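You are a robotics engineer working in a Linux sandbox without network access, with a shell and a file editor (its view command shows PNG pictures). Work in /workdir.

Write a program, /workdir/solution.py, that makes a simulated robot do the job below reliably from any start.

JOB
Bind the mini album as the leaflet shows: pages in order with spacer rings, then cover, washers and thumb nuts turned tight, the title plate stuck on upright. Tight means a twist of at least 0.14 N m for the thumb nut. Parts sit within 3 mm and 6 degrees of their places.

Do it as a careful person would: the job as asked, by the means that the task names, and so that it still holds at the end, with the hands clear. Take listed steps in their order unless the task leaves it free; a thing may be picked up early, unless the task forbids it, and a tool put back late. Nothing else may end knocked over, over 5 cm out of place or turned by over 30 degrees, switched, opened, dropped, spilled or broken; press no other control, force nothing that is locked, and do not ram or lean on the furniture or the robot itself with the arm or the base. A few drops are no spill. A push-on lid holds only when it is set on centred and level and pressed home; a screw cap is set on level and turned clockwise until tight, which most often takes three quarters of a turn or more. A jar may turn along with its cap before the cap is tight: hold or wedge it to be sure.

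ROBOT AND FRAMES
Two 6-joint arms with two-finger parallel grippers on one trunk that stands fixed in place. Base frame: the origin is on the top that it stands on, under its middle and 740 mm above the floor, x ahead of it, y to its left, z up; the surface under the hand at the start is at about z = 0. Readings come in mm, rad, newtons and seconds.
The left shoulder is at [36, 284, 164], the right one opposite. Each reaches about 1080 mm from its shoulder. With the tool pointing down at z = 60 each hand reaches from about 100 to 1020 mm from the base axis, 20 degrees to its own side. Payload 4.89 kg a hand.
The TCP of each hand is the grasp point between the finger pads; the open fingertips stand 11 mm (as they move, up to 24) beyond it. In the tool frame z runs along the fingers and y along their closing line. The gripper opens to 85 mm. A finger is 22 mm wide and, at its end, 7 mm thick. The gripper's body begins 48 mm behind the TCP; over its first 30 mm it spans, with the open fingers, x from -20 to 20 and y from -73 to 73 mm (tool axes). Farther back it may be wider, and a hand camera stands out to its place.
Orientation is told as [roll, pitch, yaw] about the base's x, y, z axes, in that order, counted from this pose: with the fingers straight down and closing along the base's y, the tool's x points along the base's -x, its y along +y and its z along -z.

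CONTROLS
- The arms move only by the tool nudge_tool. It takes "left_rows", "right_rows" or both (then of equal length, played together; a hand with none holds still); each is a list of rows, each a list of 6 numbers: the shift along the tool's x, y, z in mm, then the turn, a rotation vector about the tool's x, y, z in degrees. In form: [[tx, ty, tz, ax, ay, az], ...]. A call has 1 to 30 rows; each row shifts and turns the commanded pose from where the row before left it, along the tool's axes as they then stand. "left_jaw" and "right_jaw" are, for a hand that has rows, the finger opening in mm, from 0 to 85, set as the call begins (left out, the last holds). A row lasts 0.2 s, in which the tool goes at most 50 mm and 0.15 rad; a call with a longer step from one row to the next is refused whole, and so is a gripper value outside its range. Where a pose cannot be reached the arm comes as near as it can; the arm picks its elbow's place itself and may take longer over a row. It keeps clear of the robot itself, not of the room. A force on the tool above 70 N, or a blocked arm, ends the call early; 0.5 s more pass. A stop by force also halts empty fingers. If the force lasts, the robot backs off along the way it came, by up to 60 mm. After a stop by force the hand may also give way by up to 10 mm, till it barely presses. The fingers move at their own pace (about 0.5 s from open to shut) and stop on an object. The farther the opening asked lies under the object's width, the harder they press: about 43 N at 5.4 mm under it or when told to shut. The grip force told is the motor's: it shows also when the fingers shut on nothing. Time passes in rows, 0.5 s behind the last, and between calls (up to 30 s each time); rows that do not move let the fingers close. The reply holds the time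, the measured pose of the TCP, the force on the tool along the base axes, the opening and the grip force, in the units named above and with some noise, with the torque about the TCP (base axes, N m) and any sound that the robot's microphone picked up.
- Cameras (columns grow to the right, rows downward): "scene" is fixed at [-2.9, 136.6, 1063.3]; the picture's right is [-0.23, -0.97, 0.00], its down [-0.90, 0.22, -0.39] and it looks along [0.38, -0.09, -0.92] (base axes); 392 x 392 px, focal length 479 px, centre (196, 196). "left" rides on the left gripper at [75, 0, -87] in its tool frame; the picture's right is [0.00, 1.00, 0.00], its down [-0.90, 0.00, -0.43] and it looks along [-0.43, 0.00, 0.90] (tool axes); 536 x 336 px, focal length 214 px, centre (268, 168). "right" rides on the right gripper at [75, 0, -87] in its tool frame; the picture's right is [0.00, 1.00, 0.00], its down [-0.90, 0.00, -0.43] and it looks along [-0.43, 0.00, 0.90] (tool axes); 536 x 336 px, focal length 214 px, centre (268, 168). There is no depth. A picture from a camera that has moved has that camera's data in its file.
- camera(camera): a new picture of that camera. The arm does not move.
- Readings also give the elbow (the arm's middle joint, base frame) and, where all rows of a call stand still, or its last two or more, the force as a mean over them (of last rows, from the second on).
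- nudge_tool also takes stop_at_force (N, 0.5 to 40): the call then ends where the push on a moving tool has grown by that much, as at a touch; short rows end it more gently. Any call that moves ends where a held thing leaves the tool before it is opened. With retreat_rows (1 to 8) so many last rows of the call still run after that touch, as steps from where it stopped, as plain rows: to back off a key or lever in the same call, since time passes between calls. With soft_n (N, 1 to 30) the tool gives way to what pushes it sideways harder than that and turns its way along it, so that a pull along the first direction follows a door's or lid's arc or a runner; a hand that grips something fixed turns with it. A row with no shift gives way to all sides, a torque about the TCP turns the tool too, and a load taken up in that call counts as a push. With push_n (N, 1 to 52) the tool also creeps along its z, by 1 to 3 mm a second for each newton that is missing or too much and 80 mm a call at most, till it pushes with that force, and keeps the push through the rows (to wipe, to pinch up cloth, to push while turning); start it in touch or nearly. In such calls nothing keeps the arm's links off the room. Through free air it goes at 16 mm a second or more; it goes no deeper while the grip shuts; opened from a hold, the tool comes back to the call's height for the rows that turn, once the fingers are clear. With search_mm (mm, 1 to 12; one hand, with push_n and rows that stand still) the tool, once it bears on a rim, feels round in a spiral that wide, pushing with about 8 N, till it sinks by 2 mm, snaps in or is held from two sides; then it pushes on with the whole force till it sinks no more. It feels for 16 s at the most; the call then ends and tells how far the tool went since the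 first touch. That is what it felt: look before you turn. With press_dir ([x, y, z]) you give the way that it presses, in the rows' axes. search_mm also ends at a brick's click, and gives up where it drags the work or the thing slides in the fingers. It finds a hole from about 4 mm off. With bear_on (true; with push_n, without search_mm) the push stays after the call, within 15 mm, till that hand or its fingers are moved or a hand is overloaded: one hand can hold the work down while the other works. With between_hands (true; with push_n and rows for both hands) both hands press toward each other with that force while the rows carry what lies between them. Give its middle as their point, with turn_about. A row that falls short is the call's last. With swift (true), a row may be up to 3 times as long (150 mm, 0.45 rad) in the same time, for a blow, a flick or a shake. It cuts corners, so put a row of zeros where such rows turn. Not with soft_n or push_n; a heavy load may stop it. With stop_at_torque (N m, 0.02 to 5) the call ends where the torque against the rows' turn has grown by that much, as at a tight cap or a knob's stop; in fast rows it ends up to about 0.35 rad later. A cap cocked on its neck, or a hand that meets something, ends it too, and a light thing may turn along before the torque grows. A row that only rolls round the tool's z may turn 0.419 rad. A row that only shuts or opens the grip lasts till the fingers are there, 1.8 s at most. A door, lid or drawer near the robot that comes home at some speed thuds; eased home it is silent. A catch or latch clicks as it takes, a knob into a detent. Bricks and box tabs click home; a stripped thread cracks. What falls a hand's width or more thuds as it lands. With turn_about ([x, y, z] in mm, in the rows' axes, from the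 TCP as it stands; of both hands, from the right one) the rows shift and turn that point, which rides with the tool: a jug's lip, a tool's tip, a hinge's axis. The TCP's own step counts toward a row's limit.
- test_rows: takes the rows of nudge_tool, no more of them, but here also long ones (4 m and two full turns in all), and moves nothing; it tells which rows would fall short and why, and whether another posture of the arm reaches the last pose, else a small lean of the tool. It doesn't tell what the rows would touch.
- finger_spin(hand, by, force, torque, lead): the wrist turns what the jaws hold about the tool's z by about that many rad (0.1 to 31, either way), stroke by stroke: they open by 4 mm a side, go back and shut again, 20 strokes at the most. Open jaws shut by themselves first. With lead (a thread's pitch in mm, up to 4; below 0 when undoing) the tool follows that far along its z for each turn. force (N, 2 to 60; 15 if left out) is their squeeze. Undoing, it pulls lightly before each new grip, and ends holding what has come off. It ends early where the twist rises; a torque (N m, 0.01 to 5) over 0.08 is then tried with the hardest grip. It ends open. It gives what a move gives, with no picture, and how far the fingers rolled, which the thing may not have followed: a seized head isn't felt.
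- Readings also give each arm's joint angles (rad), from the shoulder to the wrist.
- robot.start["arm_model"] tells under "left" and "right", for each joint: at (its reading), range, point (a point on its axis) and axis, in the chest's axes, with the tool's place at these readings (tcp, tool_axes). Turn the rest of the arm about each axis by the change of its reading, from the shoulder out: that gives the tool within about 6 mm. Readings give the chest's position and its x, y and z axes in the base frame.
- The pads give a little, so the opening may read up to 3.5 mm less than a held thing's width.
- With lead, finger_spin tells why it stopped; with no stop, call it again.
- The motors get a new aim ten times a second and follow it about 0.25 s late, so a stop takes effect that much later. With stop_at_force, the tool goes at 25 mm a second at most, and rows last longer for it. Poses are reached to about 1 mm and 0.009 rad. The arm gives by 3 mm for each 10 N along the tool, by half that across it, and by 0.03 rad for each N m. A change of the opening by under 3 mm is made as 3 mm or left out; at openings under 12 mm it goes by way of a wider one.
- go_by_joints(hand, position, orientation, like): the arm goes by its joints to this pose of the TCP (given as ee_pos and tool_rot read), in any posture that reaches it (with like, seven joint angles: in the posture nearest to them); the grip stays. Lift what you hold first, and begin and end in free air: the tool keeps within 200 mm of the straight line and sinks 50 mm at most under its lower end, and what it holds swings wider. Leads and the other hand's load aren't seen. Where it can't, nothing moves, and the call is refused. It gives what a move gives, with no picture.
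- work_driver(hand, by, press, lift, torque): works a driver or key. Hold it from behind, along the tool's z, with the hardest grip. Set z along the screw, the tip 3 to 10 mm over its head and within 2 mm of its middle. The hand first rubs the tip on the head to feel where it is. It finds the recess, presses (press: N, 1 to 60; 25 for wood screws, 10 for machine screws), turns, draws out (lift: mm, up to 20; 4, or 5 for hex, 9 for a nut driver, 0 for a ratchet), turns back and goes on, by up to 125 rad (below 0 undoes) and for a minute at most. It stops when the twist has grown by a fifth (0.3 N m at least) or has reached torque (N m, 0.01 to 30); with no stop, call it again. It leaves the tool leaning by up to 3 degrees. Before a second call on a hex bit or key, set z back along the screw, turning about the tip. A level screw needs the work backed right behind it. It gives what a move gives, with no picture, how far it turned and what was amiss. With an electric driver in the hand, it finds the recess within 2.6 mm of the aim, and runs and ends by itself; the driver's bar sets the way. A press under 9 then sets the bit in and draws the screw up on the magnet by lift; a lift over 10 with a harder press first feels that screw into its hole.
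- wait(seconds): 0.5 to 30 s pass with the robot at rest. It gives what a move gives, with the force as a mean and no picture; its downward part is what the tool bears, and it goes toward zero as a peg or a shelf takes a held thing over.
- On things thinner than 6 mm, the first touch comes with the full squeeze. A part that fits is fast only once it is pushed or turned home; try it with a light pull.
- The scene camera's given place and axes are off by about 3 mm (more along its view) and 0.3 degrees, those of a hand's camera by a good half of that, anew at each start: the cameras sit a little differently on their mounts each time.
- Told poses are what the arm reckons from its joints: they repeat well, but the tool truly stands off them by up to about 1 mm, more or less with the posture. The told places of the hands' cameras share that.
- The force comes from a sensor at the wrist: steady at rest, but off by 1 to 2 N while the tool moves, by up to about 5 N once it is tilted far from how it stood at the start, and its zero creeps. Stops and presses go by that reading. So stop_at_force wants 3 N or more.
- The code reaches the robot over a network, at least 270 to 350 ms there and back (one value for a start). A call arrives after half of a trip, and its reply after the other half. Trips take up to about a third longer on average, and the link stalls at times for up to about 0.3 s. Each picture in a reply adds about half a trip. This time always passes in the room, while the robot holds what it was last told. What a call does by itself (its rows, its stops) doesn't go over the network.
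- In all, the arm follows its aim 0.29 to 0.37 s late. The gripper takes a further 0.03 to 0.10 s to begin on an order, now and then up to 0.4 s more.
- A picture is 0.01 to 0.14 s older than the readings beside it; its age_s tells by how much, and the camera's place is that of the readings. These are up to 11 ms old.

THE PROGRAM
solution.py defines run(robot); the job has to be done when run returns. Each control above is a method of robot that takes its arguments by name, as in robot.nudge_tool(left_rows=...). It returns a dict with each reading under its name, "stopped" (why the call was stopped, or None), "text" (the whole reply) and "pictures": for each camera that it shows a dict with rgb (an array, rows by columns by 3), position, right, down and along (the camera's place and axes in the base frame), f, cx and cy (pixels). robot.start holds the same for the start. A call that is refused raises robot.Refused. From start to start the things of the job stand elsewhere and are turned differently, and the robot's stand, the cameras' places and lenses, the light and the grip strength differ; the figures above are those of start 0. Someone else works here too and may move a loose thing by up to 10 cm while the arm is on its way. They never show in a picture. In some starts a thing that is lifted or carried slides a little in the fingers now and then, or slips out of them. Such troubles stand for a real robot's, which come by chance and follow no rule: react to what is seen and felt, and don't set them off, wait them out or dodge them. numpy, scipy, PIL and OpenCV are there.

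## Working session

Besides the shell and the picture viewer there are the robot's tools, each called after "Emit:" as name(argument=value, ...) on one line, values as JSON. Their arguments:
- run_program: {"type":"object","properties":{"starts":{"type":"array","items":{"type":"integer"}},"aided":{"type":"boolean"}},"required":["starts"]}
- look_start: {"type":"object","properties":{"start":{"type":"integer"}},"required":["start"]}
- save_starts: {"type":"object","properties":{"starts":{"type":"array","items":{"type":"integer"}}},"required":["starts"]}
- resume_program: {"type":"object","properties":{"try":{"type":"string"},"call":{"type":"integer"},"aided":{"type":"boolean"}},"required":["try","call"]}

Start 0 reads:
time_s: 0.0
left_ee_pos: [523.5, 201.9, 284.0]
left_tool_rot: [0.0, 0.0, 0.0]
left_ft_force: [0.0, 0.0, 0.0]
left_torque: [0.0, 0.0, 0.0]
left_gripper_width: 85.0
left_grip_force: 0.0
left_joint angles: [0.175, 0.017, 0.0, 1.716, 1.733, 1.571, 0.175]
left_elbow: [66.1, 412.0, 589.1]
right_ee_pos: [486.2, -280.3, 312.8]
right_tool_rot: [0.0, 0.002, 0.0]
right_ft_force: [0.0, 0.0, 0.0]
right_torque: [0.0, 0.0, 0.0]
right_gripper_width: 85.0
right_grip_force: 0.1
right_joint angles: [0.014, -0.148, 0.0, 1.794, 1.644, 1.571, 0.012]
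right_elbow: [-2.8, -414.0, 584.1]
chest position: [0.0, 0.1, 163.8]
chest axes: [[1.0, 0.0, 0.0], [0.0, 1.0, 0.0], [0.0, 0.0, 1.0]]
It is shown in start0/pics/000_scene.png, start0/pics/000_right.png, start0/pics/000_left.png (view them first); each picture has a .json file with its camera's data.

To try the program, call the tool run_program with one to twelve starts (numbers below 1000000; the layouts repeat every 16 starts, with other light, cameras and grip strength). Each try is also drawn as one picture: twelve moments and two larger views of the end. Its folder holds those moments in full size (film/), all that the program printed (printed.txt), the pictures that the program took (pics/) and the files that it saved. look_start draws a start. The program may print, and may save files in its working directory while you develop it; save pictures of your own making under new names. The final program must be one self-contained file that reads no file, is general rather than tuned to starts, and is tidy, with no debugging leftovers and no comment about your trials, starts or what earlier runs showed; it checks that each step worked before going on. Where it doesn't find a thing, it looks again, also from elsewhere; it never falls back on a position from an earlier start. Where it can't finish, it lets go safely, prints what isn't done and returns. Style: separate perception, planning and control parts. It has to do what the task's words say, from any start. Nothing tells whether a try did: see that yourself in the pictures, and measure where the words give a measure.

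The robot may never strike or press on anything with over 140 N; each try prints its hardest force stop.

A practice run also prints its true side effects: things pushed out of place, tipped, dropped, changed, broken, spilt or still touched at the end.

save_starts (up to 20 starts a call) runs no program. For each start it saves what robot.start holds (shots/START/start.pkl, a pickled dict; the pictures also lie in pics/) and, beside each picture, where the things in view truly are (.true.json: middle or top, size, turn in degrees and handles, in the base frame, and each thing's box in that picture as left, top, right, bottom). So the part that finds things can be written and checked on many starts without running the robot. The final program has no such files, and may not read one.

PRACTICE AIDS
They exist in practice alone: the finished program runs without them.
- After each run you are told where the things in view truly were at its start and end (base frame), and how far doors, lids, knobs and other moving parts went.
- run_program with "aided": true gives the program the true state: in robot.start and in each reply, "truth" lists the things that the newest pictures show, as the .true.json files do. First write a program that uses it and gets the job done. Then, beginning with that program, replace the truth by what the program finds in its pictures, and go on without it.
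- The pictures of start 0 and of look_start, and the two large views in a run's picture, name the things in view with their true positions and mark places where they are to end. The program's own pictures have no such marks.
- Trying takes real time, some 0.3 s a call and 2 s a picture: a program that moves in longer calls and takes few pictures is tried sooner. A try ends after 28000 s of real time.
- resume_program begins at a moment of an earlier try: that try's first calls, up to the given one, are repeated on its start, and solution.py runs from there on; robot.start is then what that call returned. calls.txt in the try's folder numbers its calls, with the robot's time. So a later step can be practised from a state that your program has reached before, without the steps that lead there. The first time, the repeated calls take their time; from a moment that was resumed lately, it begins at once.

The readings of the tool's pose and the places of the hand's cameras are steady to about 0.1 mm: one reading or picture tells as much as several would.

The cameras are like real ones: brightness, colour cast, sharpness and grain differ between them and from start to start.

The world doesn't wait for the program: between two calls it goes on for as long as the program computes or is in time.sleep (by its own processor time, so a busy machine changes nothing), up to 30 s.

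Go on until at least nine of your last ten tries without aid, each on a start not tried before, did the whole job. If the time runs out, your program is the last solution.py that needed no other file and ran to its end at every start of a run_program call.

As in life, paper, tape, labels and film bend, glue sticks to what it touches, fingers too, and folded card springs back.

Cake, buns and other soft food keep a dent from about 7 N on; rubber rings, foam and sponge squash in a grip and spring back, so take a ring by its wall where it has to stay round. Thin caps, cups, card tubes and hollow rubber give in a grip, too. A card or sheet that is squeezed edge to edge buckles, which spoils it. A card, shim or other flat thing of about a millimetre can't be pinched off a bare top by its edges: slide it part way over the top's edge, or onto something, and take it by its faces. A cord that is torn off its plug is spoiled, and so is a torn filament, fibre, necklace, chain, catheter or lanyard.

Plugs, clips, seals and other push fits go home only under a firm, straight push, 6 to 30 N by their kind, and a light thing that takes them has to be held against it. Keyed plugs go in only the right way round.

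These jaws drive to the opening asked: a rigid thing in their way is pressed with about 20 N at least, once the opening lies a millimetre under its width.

```bash
cd /workdir; ls -laR . | head -50; cat start0/pics/*.json; nproc; free -g; python3 -c "import cv2, scipy, numpy; print(cv2.__version__, scipy.__version__, numpy.__version__)"
```

```text
.:
total 16
drwxr-xr-x  4 agent agent 4096 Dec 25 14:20 .
drwxr-xr-x 22 root  root  4096 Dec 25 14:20 ..
drwxr-xr-x  2 agent agent 4096 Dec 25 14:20 pics
drwxr-xr-x  3 agent agent 4096 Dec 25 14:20 start0

./pics:
total 8
drwxr-xr-x 2 agent agent 4096 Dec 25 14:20 .
drwxr-xr-x 4 agent agent 4096 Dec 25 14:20 ..

./start0:
total 12
drwxr-xr-x 3 agent agent 4096 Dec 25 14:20 .
drwxr-xr-x 4 agent agent 4096 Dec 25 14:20 ..
drwxr-xr-x 2 agent agent 4096 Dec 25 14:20 pics

./start0/pics:
total 844
drwxr-xr-x 2 agent agent   4096 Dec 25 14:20 .
drwxr-xr-x 3 agent agent   4096 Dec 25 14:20 ..
-rw-r--r-- 1 agent agent    193 Jan  1  1970 000_left.json
-rw-r--r-- 1 agent agent 304984 Jan  1  1970 000_left.png
-rw-r--r-- 1 agent agent    194 Jan  1  1970 000_right.json
-rw-r--r-- 1 agent agent 249477 Jan  1  1970 000_right.png
-rw-r--r-- 1 agent agent    193 Jan  1  1970 000_scene.json
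-rw-r--r-- 1 agent agent 286604 Jan  1  1970 000_scene.png
{"position": [447.6, 202.5, 370.4], "right": [-0.0011, 1.0, -0.0017], "down": [0.9017, 0.0017, 0.4325], "along": [0.4325, -0.0011, -0.9017], "f": 214.2, "cx": 268.0, "cy": 168.0, "age_s": 0.03}{"position": [411.1, -280.5, 400.0], "right": [-0.0017, 1.0, -0.001], "down": [0.9023, 0.0019, 0.4311], "along": [0.4311, -0.0002, -0.9023], "f": 214.2, "cx": 268.0, "cy": 168.0, "age_s": 0.038}{"position": [-2.9, 136.6, 1063.3], "right": [-0.2333, -0.9724, 0.0], "down": [-0.8972, 0.2152, -0.3857], "along": [0.375, -0.09, -0.9226], "f": 478.8, "cx": 196.0, "cy": 196.0, "age_s": 0.038}2
               total        used        free      shared  buff/cache   available
Mem:               3           0           3           0           0           3
Swap:              0           0           0
4.12.0 1.16.1 2.3.5
```

View /workdir/start0/pics/000_scene.png

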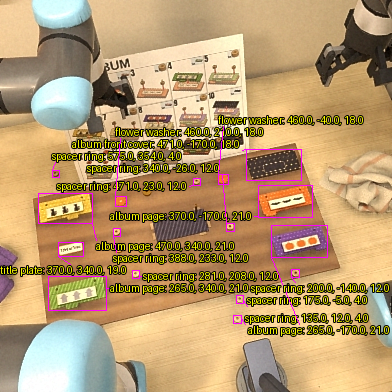

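View /workdir/start0/pics/000_left.png

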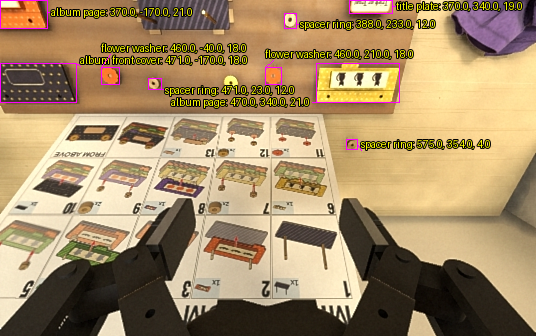

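View /workdir/start0/pics/000_right.png

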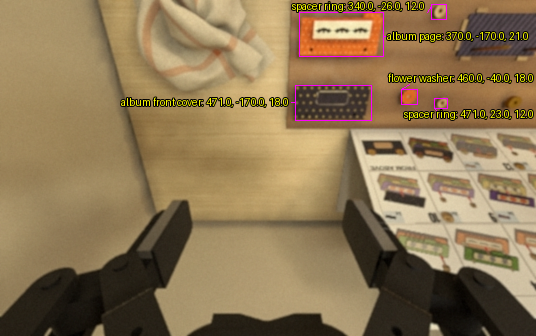

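Emit:
save_starts(starts=[0,1,2,3,4,5,6,7,8,9,10,11,12,13,14,15])

```text
shots/0: start.pkl, pics/000_scene.true.json, pics/000_right.true.json, pics/000_left.true.json
shots/1: start.pkl, pics/000_scene.true.json, pics/000_right.true.json, pics/000_left.true.json
shots/2: start.pkl, pics/000_scene.true.json, pics/000_right.true.json, pics/000_left.true.json
shots/3: start.pkl, pics/000_scene.true.json, pics/000_right.true.json, pics/000_left.true.json
shots/4: start.pkl, pics/000_scene.true.json, pics/000_right.true.json, pics/000_left.true.json
shots/5: start.pkl, pics/000_scene.true.json, pics/000_right.true.json, pics/000_left.true.json
shots/6: start.pkl, pics/000_scene.true.json, pics/000_right.true.json, pics/000_left.true.json
shots/7: start.pkl, pics/000_scene.true.json, pics/000_right.true.json, pics/000_left.true.json
shots/8: start.pkl, pics/000_scene.true.json, pics/000_right.true.json, pics/000_left.true.json
shots/9: start.pkl, pics/000_scene.true.json, pics/000_right.true.json, pics/000_left.true.json
shots/10: start.pkl, pics/000_scene.true.json, pics/000_right.true.json, pics/000_left.true.json
shots/11: start.pkl, pics/000_scene.true.json, pics/000_right.true.json, pics/000_left.true.json
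shots/12: start.pkl, pics/000_scene.true.json, pics/000_right.true.json, pics/000_left.true.json
shots/13: start.pkl, pics/000_scene.true.json, pics/000_right.true.json, pics/000_left.true.json
shots/14: start.pkl, pics/000_scene.true.json, pics/000_right.true.json, pics/000_left.true.json
shots/15: start.pkl, pics/000_scene.true.json, pics/000_right.true.json, pics/000_left.true.json
```

```bash
cd /workdir; ls shots/0 shots/0/pics; cat shots/0/pics/000_scene.true.json | python3 -m json.tool --compact | head -c 6000; echo; python3 -c "
import pickle
d=pickle.load(open('shots/0/start.pkl','rb'))
for k,v in d.items():
    if k=='pictures':
        for c,p in v.items(): print(c,{a:(b if a!='rgb' else b.shape) for a,b in p.items()})
    else: print(k,v)
"
```

```text
shots/0:
pics
start.pkl

shots/0/pics:
000_left.json
000_left.png
000_left.true.json
000_right.json
000_right.png
000_right.true.json
000_scene.json
000_scene.png
000_scene.true.json
{"time_s":0.0,"things":[{"name":"album page","centre":[370.0,-170.0,21.0],"size":[120.0,56.0,11.0],"yaw":-90.0,"tilt":0,"foot_top_z":[16.0,27.0],"box":[258,185,312,217]},{"name":"spacer ring","centre":[471.0,23.0,12.0],"size":[16.0,16.0,8.0],"yaw":-134.0,"tilt":0,"foot_top_z":[8.0,16.0],"box":[193,178,200,185]},{"name":"spacer ring","centre":[281.0,208.0,12.0],"size":[16.0,16.0,8.0],"yaw":68.0,"tilt":0,"foot_top_z":[8.0,16.0],"box":[132,270,139,278]},{"name":"album page","centre":[265.0,340.0,21.0],"size":[120.0,56.0,11.0],"yaw":-90.0,"tilt":0,"foot_top_z":[16.0,27.0],"box":[48,276,106,310]},{"name":"spacer ring","centre":[175.0,-5.0,4.0],"size":[16.0,16.0,8.0],"yaw":-117.0,"tilt":0,"foot_top_z":[0.0,8.0],"box":[236,295,243,303]},{"name":"spacer ring","centre":[135.0,12.0,4.0],"size":[16.0,16.0,8.0],"yaw":-107.0,"tilt":0,"foot_top_z":[0.0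,8.0],"box":[233,315,241,323]},{"name":"album page","centre":[470.0,340.0,21.0],"size":[120.0,56.0,11.0],"yaw":-90.0,"tilt":0,"foot_top_z":[16.0,27.0],"box":[38,193,92,223]},{"name":"spacer ring","centre":[388.0,233.0,12.0],"size":[16.0,16.0,8.0],"yaw":178.0,"tilt":0,"foot_top_z":[8.0,16.0],"box":[113,228,120,236]},{"name":"spacer ring","centre":[340.0,-26.0,12.0],"size":[16.0,16.0,8.0],"yaw":-156.0,"tilt":0,"foot_top_z":[8.0,16.0],"box":[226,223,234,231]},{"name":"album page","centre":[265.0,-170.0,21.0],"size":[120.0,56.0,11.0],"yaw":-90.0,"tilt":0,"foot_top_z":[16.0,27.0],"box":[271,225,327,257]},{"name":"spacer ring","centre":[575.0,354.0,4.0],"size":[16.0,16.0,8.0],"yaw":-108.0,"tilt":0,"foot_top_z":[0.0,8.0],"box":[52,170,59,177]},{"name":"spacer ring","centre":[200.0,-140.0,12.0],"size":[16.0,16.0,8.0],"yaw":-157.0,"tilt":0,"foot_top_z":[8.0,16.0],"box":[291,269,299,277]},{"name":"album front cover","centre":[471.0,-170.0,18.0],"size":[124.0,57.0,4.0],"yaw":-90.0,"tilt":0,"foot_top_z":[16.0,20.0],"box":[246,149,301,180]},{"name":"title plate","centre":[370.0,340.0,19.0],"size":[54.0,22.0,6.0],"yaw":-90.0,"tilt":0,"foot_top_z":[16.0,22.0],"box":[58,242,83,256]},{"name":"flower washer","centre":[460.0,210.0,18.0],"size":[24.0,24.0,3.0],"yaw":-90.0,"tilt":0,"foot_top_z":[16.0,19.0],"box":[115,196,126,206]},{"name":"flower washer","centre":[460.0,-40.0,18.0],"size":[24.0,24.0,3.0],"yaw":-90.0,"tilt":0,"foot_top_z":[16.0,19.0],"box":[218,174,228,184]}]}

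stopped None
text time_s: 0.0
left_ee_pos: [523.5, 201.9, 284.0]
left_tool_rot: [0.0, 0.0, 0.0]
left_ft_force: [0.0, 0.0, 0.0]
left_torque: [0.0, 0.0, 0.0]
left_gripper_width: 85.0
left_grip_force: 0.0
left_joint angles: [0.175, 0.017, 0.0, 1.716, 1.733, 1.571, 0.175]
left_elbow: [66.1, 412.0, 589.1]
right_ee_pos: [486.2, -280.3, 312.8]
right_tool_rot: [0.0, 0.002, 0.0]
right_ft_force: [0.0, 0.0, 0.0]
right_torque: [0.0, 0.0, 0.0]
right_gripper_width: 85.0
right_grip_force: 0.1
right_joint angles: [0.014, -0.148, 0.0, 1.794, 1.644, 1.571, 0.012]
right_elbow: [-2.8, -414.0, 584.1]
chest position: [0.0, 0.1, 163.8]
chest axes: [[1.0, 0.0, 0.0], [0.0, 1.0, 0.0], [0.0, 0.0, 1.0]]
time_s 0.0
left_ee_pos [523.5, 201.9, 284.0]
left_tool_rot [0.0, 0.0, 0.0]
left_ft_force [0.0, 0.0, 0.0]
left_torque [0.0, 0.0, 0.0]
left_gripper_width 85.0
left_grip_force 0.0
left_joint angles [0.175, 0.017, 0.0, 1.716, 1.733, 1.571, 0.175]
left_elbow [66.1, 412.0, 589.1]
right_ee_pos [486.2, -280.3, 312.8]
right_tool_rot [0.0, 0.002, 0.0]
right_ft_force [0.0, 0.0, 0.0]
right_torque [0.0, 0.0, 0.0]
right_gripper_width 85.0
right_grip_force 0.1
right_joint angles [0.014, -0.148, 0.0, 1.794, 1.644, 1.571, 0.012]
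right_elbow [-2.8, -414.0, 584.1]
chest position [0.0, 0.1, 163.8]
chest axes [[1.0, 0.0, 0.0], [0.0, 1.0, 0.0], [0.0, 0.0, 1.0]]
scene {'position': array([  -2.9,  136.6, 1063.3]), 'right': array([-0.2333, -0.9724,  0.    ]), 'down': array([-0.8972,  0.2152, -0.3857]), 'along': array([ 0.375 , -0.09  , -0.9226]), 'f': 478.8, 'cx': 196.0, 'cy': 196.0, 'age_s': 0.038, 'rgb': (392, 392, 3)}
right {'position': array([ 411.1, -280.5,  400. ]), 'right': array([-0.0017,  1.    , -0.001 ]), 'down': array([0.9023, 0.0019, 0.4311]), 'along': array([ 4.311e-01, -2.000e-04, -9.023e-01]), 'f': 214.2, 'cx': 268.0, 'cy': 168.0, 'age_s': 0.038, 'rgb': (336, 536, 3)}
left {'position': array([447.6, 202.5, 370.4]), 'right': array([-0.0011,  1.    , -0.0017]), 'down': array([0.9017, 0.0017, 0.4325]), 'along': array([ 0.4325, -0.0011, -0.9017]), 'f': 214.2, 'cx': 268.0, 'cy': 168.0, 'age_s': 0.03, 'rgb': (336, 536, 3)}
arm_model {'left': {'at': [0.17506, 0.01728, 0.0, 1.71479, 1.73241, 1.5708, 0.17523], 'range': [[-2.96706, 2.96706], [-1.65806, 1.95477], [0.0, 0.0], [0.03491, 2.86234], [-1.15192, 4.76475], [-2.96706, 2.96706], [-3.05433, 3.05433]], 'point': [[60.0, 420.0, 0.0], [36.0, 284.1, 0.0], [36.0, 284.1, 0.0], [66.0, 411.8, 425.0], [447.0, 344.4, 362.0], [424.9, 219.4, 362.0], [523.4, 202.0, 262.0]], 'axis': [[0.0, 0.0, -1.0], [0.1742, 0.9847, 0.0], [0.0, 0.0, 0.0], [0.1742, 0.9847, 0.0], [-0.1742, -0.9847, 0.0], [0.9847, -0.1742, 0.0003], [-0.0003, 0.0, 1.0]], 'slides': [False, False, False, False, False, False, False], 'tcp': [523.5, 202.0, 120.0], 'tool_axes': [[-1.0, -0.0002, -0.0003], [-0.0002, 1.0, 0.0], [0.0003, 0.0, -1.0]]}, 'right': {'at': [0.01326, -0.14818, 0.0, 1.79402, 1.64462, 1.57027, 0.01257], 'range': [[-2.96706, 2.96706], [-1.65806, 1.95477], [0.0, 0.0], [0.03491,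 2.86234], [-1.15192, 4.76475], [-2.96706, 2.96706], [-3.05433, 3.05433]], 'point': [[60.0, -420.0, 0.0], [58.2, -282.0, 0.0], [58.2, -282.0, 0.0], [-2.8, -413.8, 420.4], [388.0, -408.7, 391.0], [386.4, -281.7, 391.0], [486.2, -280.3, 290.9]], 'axis': [[0.0, 0.0, 1.0], [-0.0132, 0.9999, 0.0], [0.0, 0.0, 0.0], [-0.0132, 0.9999, 0.0], [0.0132, -0.9999, 0.0], [-0.9999, -0.0132, 0.0012], [-0.0012, 0.0005, -1.0]], 'slides': [False, False, False, False, False, False, False], 'tcp': [486.1, -280.2, 148.8], 'tool_axes': [[-1.0, -0.0007, 0.0012], [-0.0007, 1.0, 0.0005], [-0.0012, 0.0005, -1.0]]}}
```

```bash
cd /workdir; mkdir -p view; python3 -c "
import cv2,numpy as np
ims=[cv2.imread(f'shots/{i}/pics/000_scene.png') for i in range(16)]
for k in range(4):
  sub=[cv2.resize(i,None,fx=2,fy=2,interpolation=cv2.INTER_CUBIC) for i in ims[4*k:4*k+4]]
  cv2.imwrite(f'view/scene{k}.png',np.vstack([np.hstack(sub[:2]),np.hstack(sub[2:])]))
"
```

```text
(no output)
```

View /workdir/view/scene0.png

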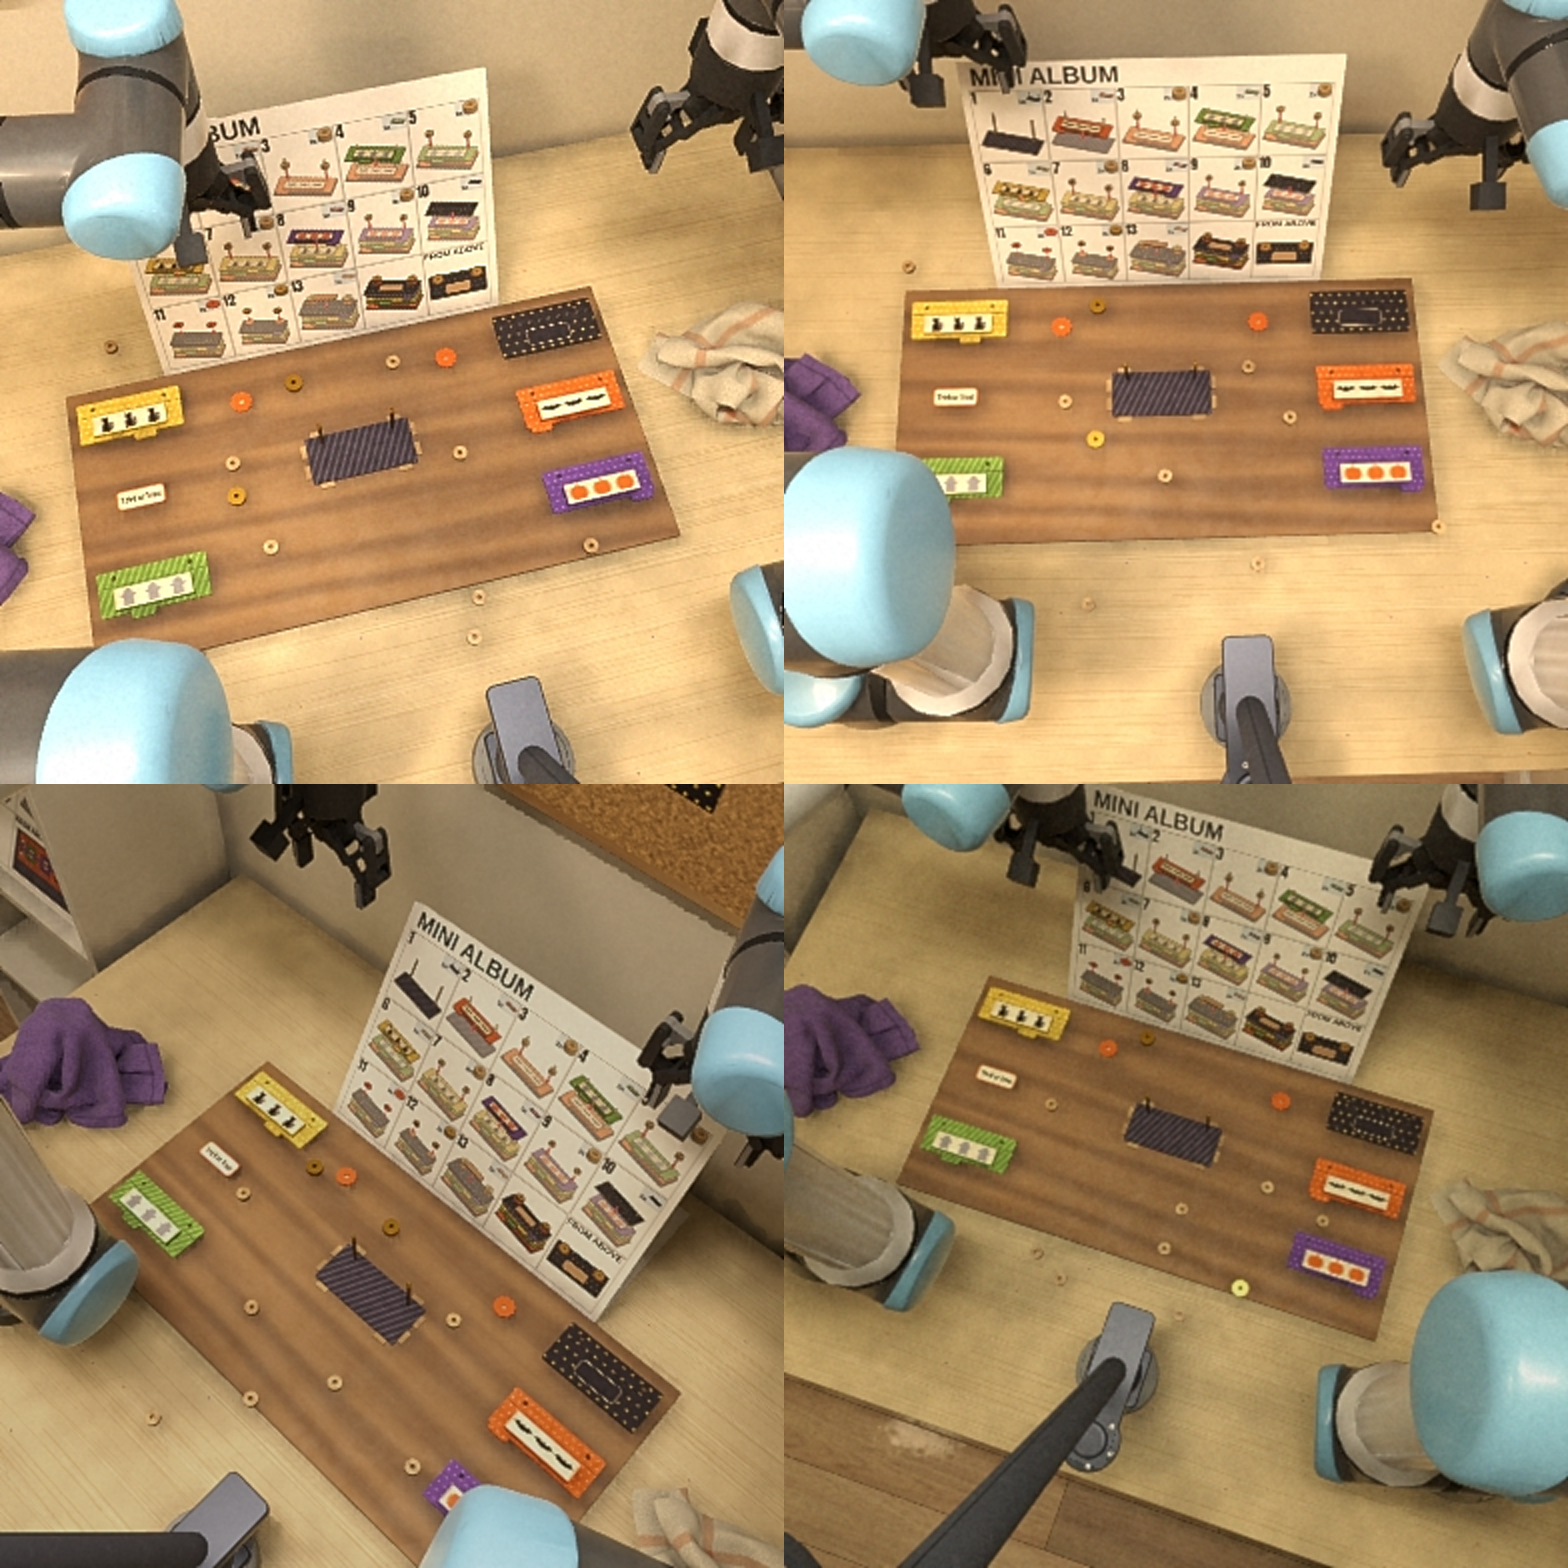

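View /workdir/view/scene1.png

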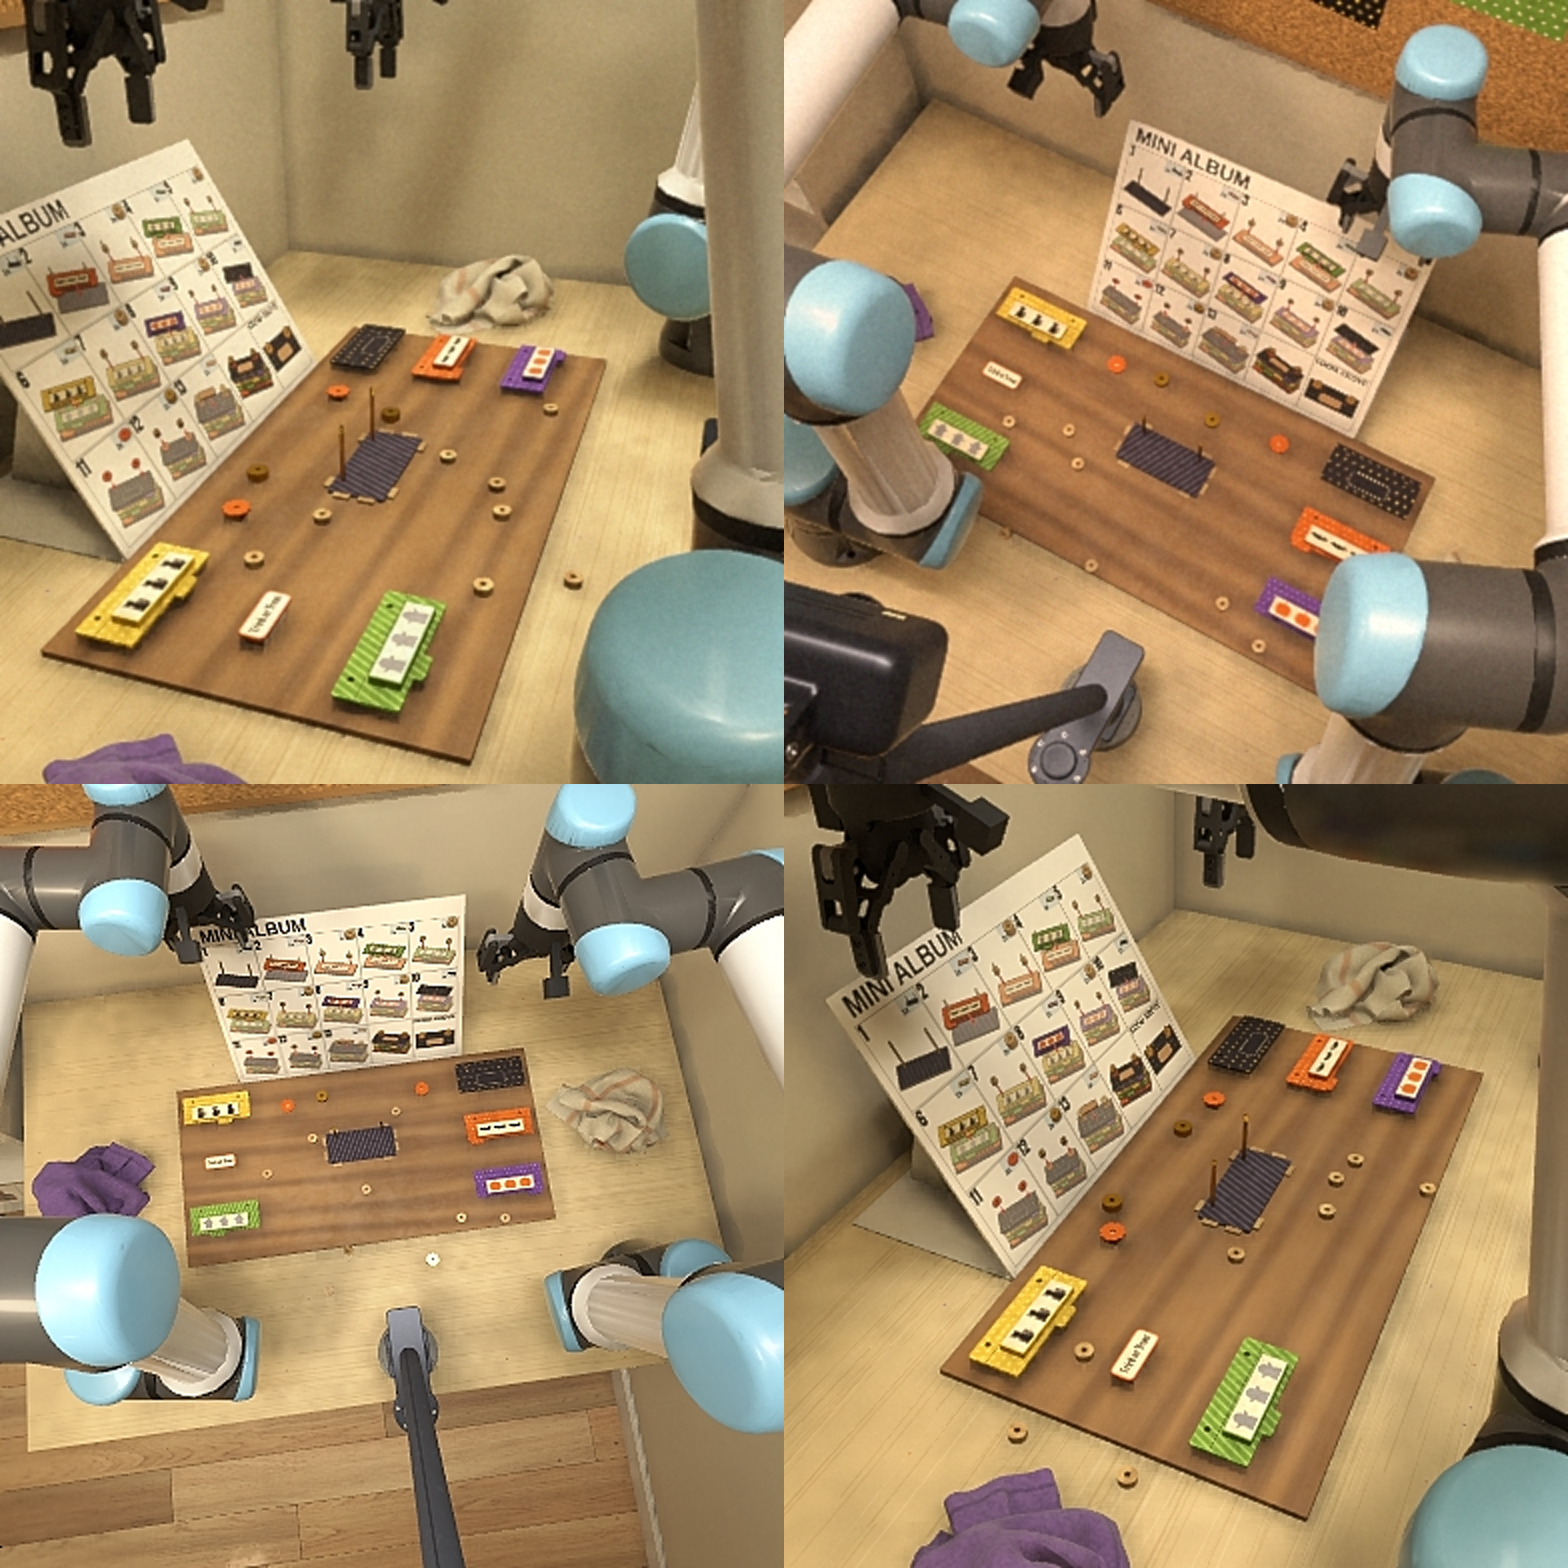

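```bash
cd /workdir; python3 -c "
import cv2,numpy as np
ims=[cv2.resize(cv2.imread(f'shots/{i}/pics/000_scene.png'),None,fx=1.25,fy=1.25,interpolation=cv2.INTER_CUBIC) for i in range(8,16)]
cv2.imwrite('view/scene_b.png',np.vstack([np.hstack(ims[:4]),np.hstack(ims[4:])]))
"
python3 -c "
import json,pickle,numpy as np
for i in range(16):
    T={}
    for c in ['scene','left','right']:
        for t in json.load(open(f'shots/{i}/pics/000_{c}.true.json'))['things']:
            T[(t['name'],tuple(t['centre']))]=t
    d=pickle.load(open(f'shots/{i}/start.pkl','rb'))
    print('==',i,'L',d['left_ee_pos'],d['left_tool_rot'],'R',d['right_ee_pos'],d['right_tool_rot'],'f',[d['pictures'][c]['f'] for c in ['scene','left','right']],d['pictures']['scene']['position'], d['chest position'])
    by={}
    for (n,c),t in sorted(T.items()):
        by.setdefault(n,[]).append((*[int(x) for x in c],)+((int(t['yaw']),) if 'ring' not in n and 'washer' not in n else ()))
    for n in by: print('   ',n.split()[-1],by[n])
"
```

```text
== 0 L [523.5, 201.9, 284.0] [0.0, 0.0, 0.0] R [486.2, -280.3, 312.8] [0.0, 0.002, 0.0] f [478.8, 214.2, 214.2] [  -2.9  136.6 1063.3] [0.0, 0.1, 163.8]
    cover [(471, -170, 18, -90)]
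    page [(265, -170, 21, -90), (265, 340, 21, -90), (370, -170, 21, -90), (470, 340, 21, -90)]
    washer [(460, -40, 18), (460, 210, 18)]
    ring [(135, 12, 4), (175, -5, 4), (200, -140, 12), (281, 208, 12), (340, -26, 12), (388, 233, 12), (471, 23, 12), (575, 354, 4)]
    plate [(370, 340, 19, -90)]
== 1 L [607.0, 275.4, 322.9] [0.0, 0.0, 0.0] R [519.4, -211.8, 274.0] [0.0, 0.0, 0.0] f [447.7, 214.2, 214.2] [  56.9   74.5 1088.5] [0.0, 0.3, 163.8]
    cover [(471, -170, 18, -90)]
    page [(265, -170, 21, -90), (265, 340, 21, -90), (370, -170, 21, -90), (470, 340, 21, -90)]
    washer [(460, -40, 18), (460, 210, 18)]
    ring [(116, 177, 4), (158, -25, 4), (194, -242, 12), (265, 83, 12), (334, -73, 12), (362, 205, 12), (401, -25, 12), (555, 414, 4)]
    plate [(370, 340, 19, -90)]
== 2 L [561.7, 361.8, 296.7] [-0.002, 0.0, 0.0] R [549.2, -114.1, 319.1] [0.0, 0.0, 0.0] f [485.8, 214.2, 214.2] [  15.2 -230.6 1045.3] [-0.1, 0.1, 164.2]
    cover [(421, -170, 18, -90)]
    page [(215, -170, 21, -90), (215, 340, 21, -90), (320, -170, 21, -90), (420, 340, 21, -90)]
    washer [(410, -40, 18), (410, 210, 18)]
    ring [(56, 158, 4), (142, 93, 12), (208, -84, 12), (215, 170, 12), (217, 39, 12), (309, 286, 12), (360, -8, 12)]
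    nut [(393, 248, 14, -95)]
    plate [(320, 340, 19, -90)]
== 3 L [510.4, 233.7, 244.0] [0.0, 0.0, 0.0] R [532.7, -175.7, 319.0] [0.0, 0.0, 0.0] f [405.1, 214.2, 214.2] [ -33.9  -79.1 1041.8] [-0.0, 0.1, 164.0]
    cover [(421, -220, 18, -90)]
    page [(215, -220, 21, -90), (215, 290, 21, -90), (320, -220, 21, -90), (420, 290, 21, -90)]
    washer [(410, -90, 18), (410, 160, 18)]
    ring [(88, 112, 4), (93, -49, 4), (112, 153, 4), (167, -4, 12), (224, -9, 12), (267, -189, 12), (288, -107, 12), (308, 206, 12)]
    plate [(320, 290, 19, -90)]
== 4 L [553.4, 91.0, 350.8] [0.0, 0.0, 0.0] R [516.1, -432.6, 313.4] [0.0, 0.0, 0.0] f [490.8, 214.2, 214.2] [ 88.5 772.3 500.4] [0.0, -0.2, 164.1]
    cover [(471, -270, 18, -90)]
    page [(265, -270, 21, -90), (265, 240, 21, -90), (370, -270, 21, -90), (470, 240, 21, -90)]
    washer [(460, -140, 18), (460, 110, 18)]
    ring [(158, 101, 4), (224, 144, 12), (229, -180, 12), (234, 34, 12), (249, -11, 12), (307, -47, 12), (385, 91, 12), (414, 169, 12)]
    plate [(370, 240, 19, -90)]
== 5 L [582.0, 356.5, 320.0] [0.0, 0.0, 0.0] R [557.2, -70.3, 343.6] [0.0, 0.0, 0.0] f [538.5, 214.2, 214.2] [-126.  -172.5 1356.5] [0.0, -0.1, 164.0]
    cover [(421, -170, 18, -90)]
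    page [(215, -170, 21, -90), (215, 340, 21, -90), (320, -170, 21, -90), (420, 340, 21, -90)]
    washer [(410, -40, 18), (410, 210, 18)]
    ring [(132, 219, 8), (147, 98, 12), (157, -136, 12), (183, -72, 12), (259, 184, 12), (267, 297, 12), (295, 219, 12)]
    nut [(420, 145, 14, -90)]
    plate [(320, 340, 19, -90)]
== 6 L [622.9, 206.8, 297.5] [0.0, 0.0, 0.0] R [511.7, -231.0, 305.8] [0.0, 0.0, -0.001] f [295.3, 214.2, 214.2] [  95.4   14.5 1058.1] [0.1, -0.0, 163.8]Traceback (most recent call last):
  File "<string>", line 12, in <module>
    by.setdefault(n,[]).append((*[int(x) for x in c],)+((int(t['yaw']),) if 'ring' not in n and 'washer' not in n else ()))
                                                             ~^^^^^^^
KeyError: 'yaw'
```

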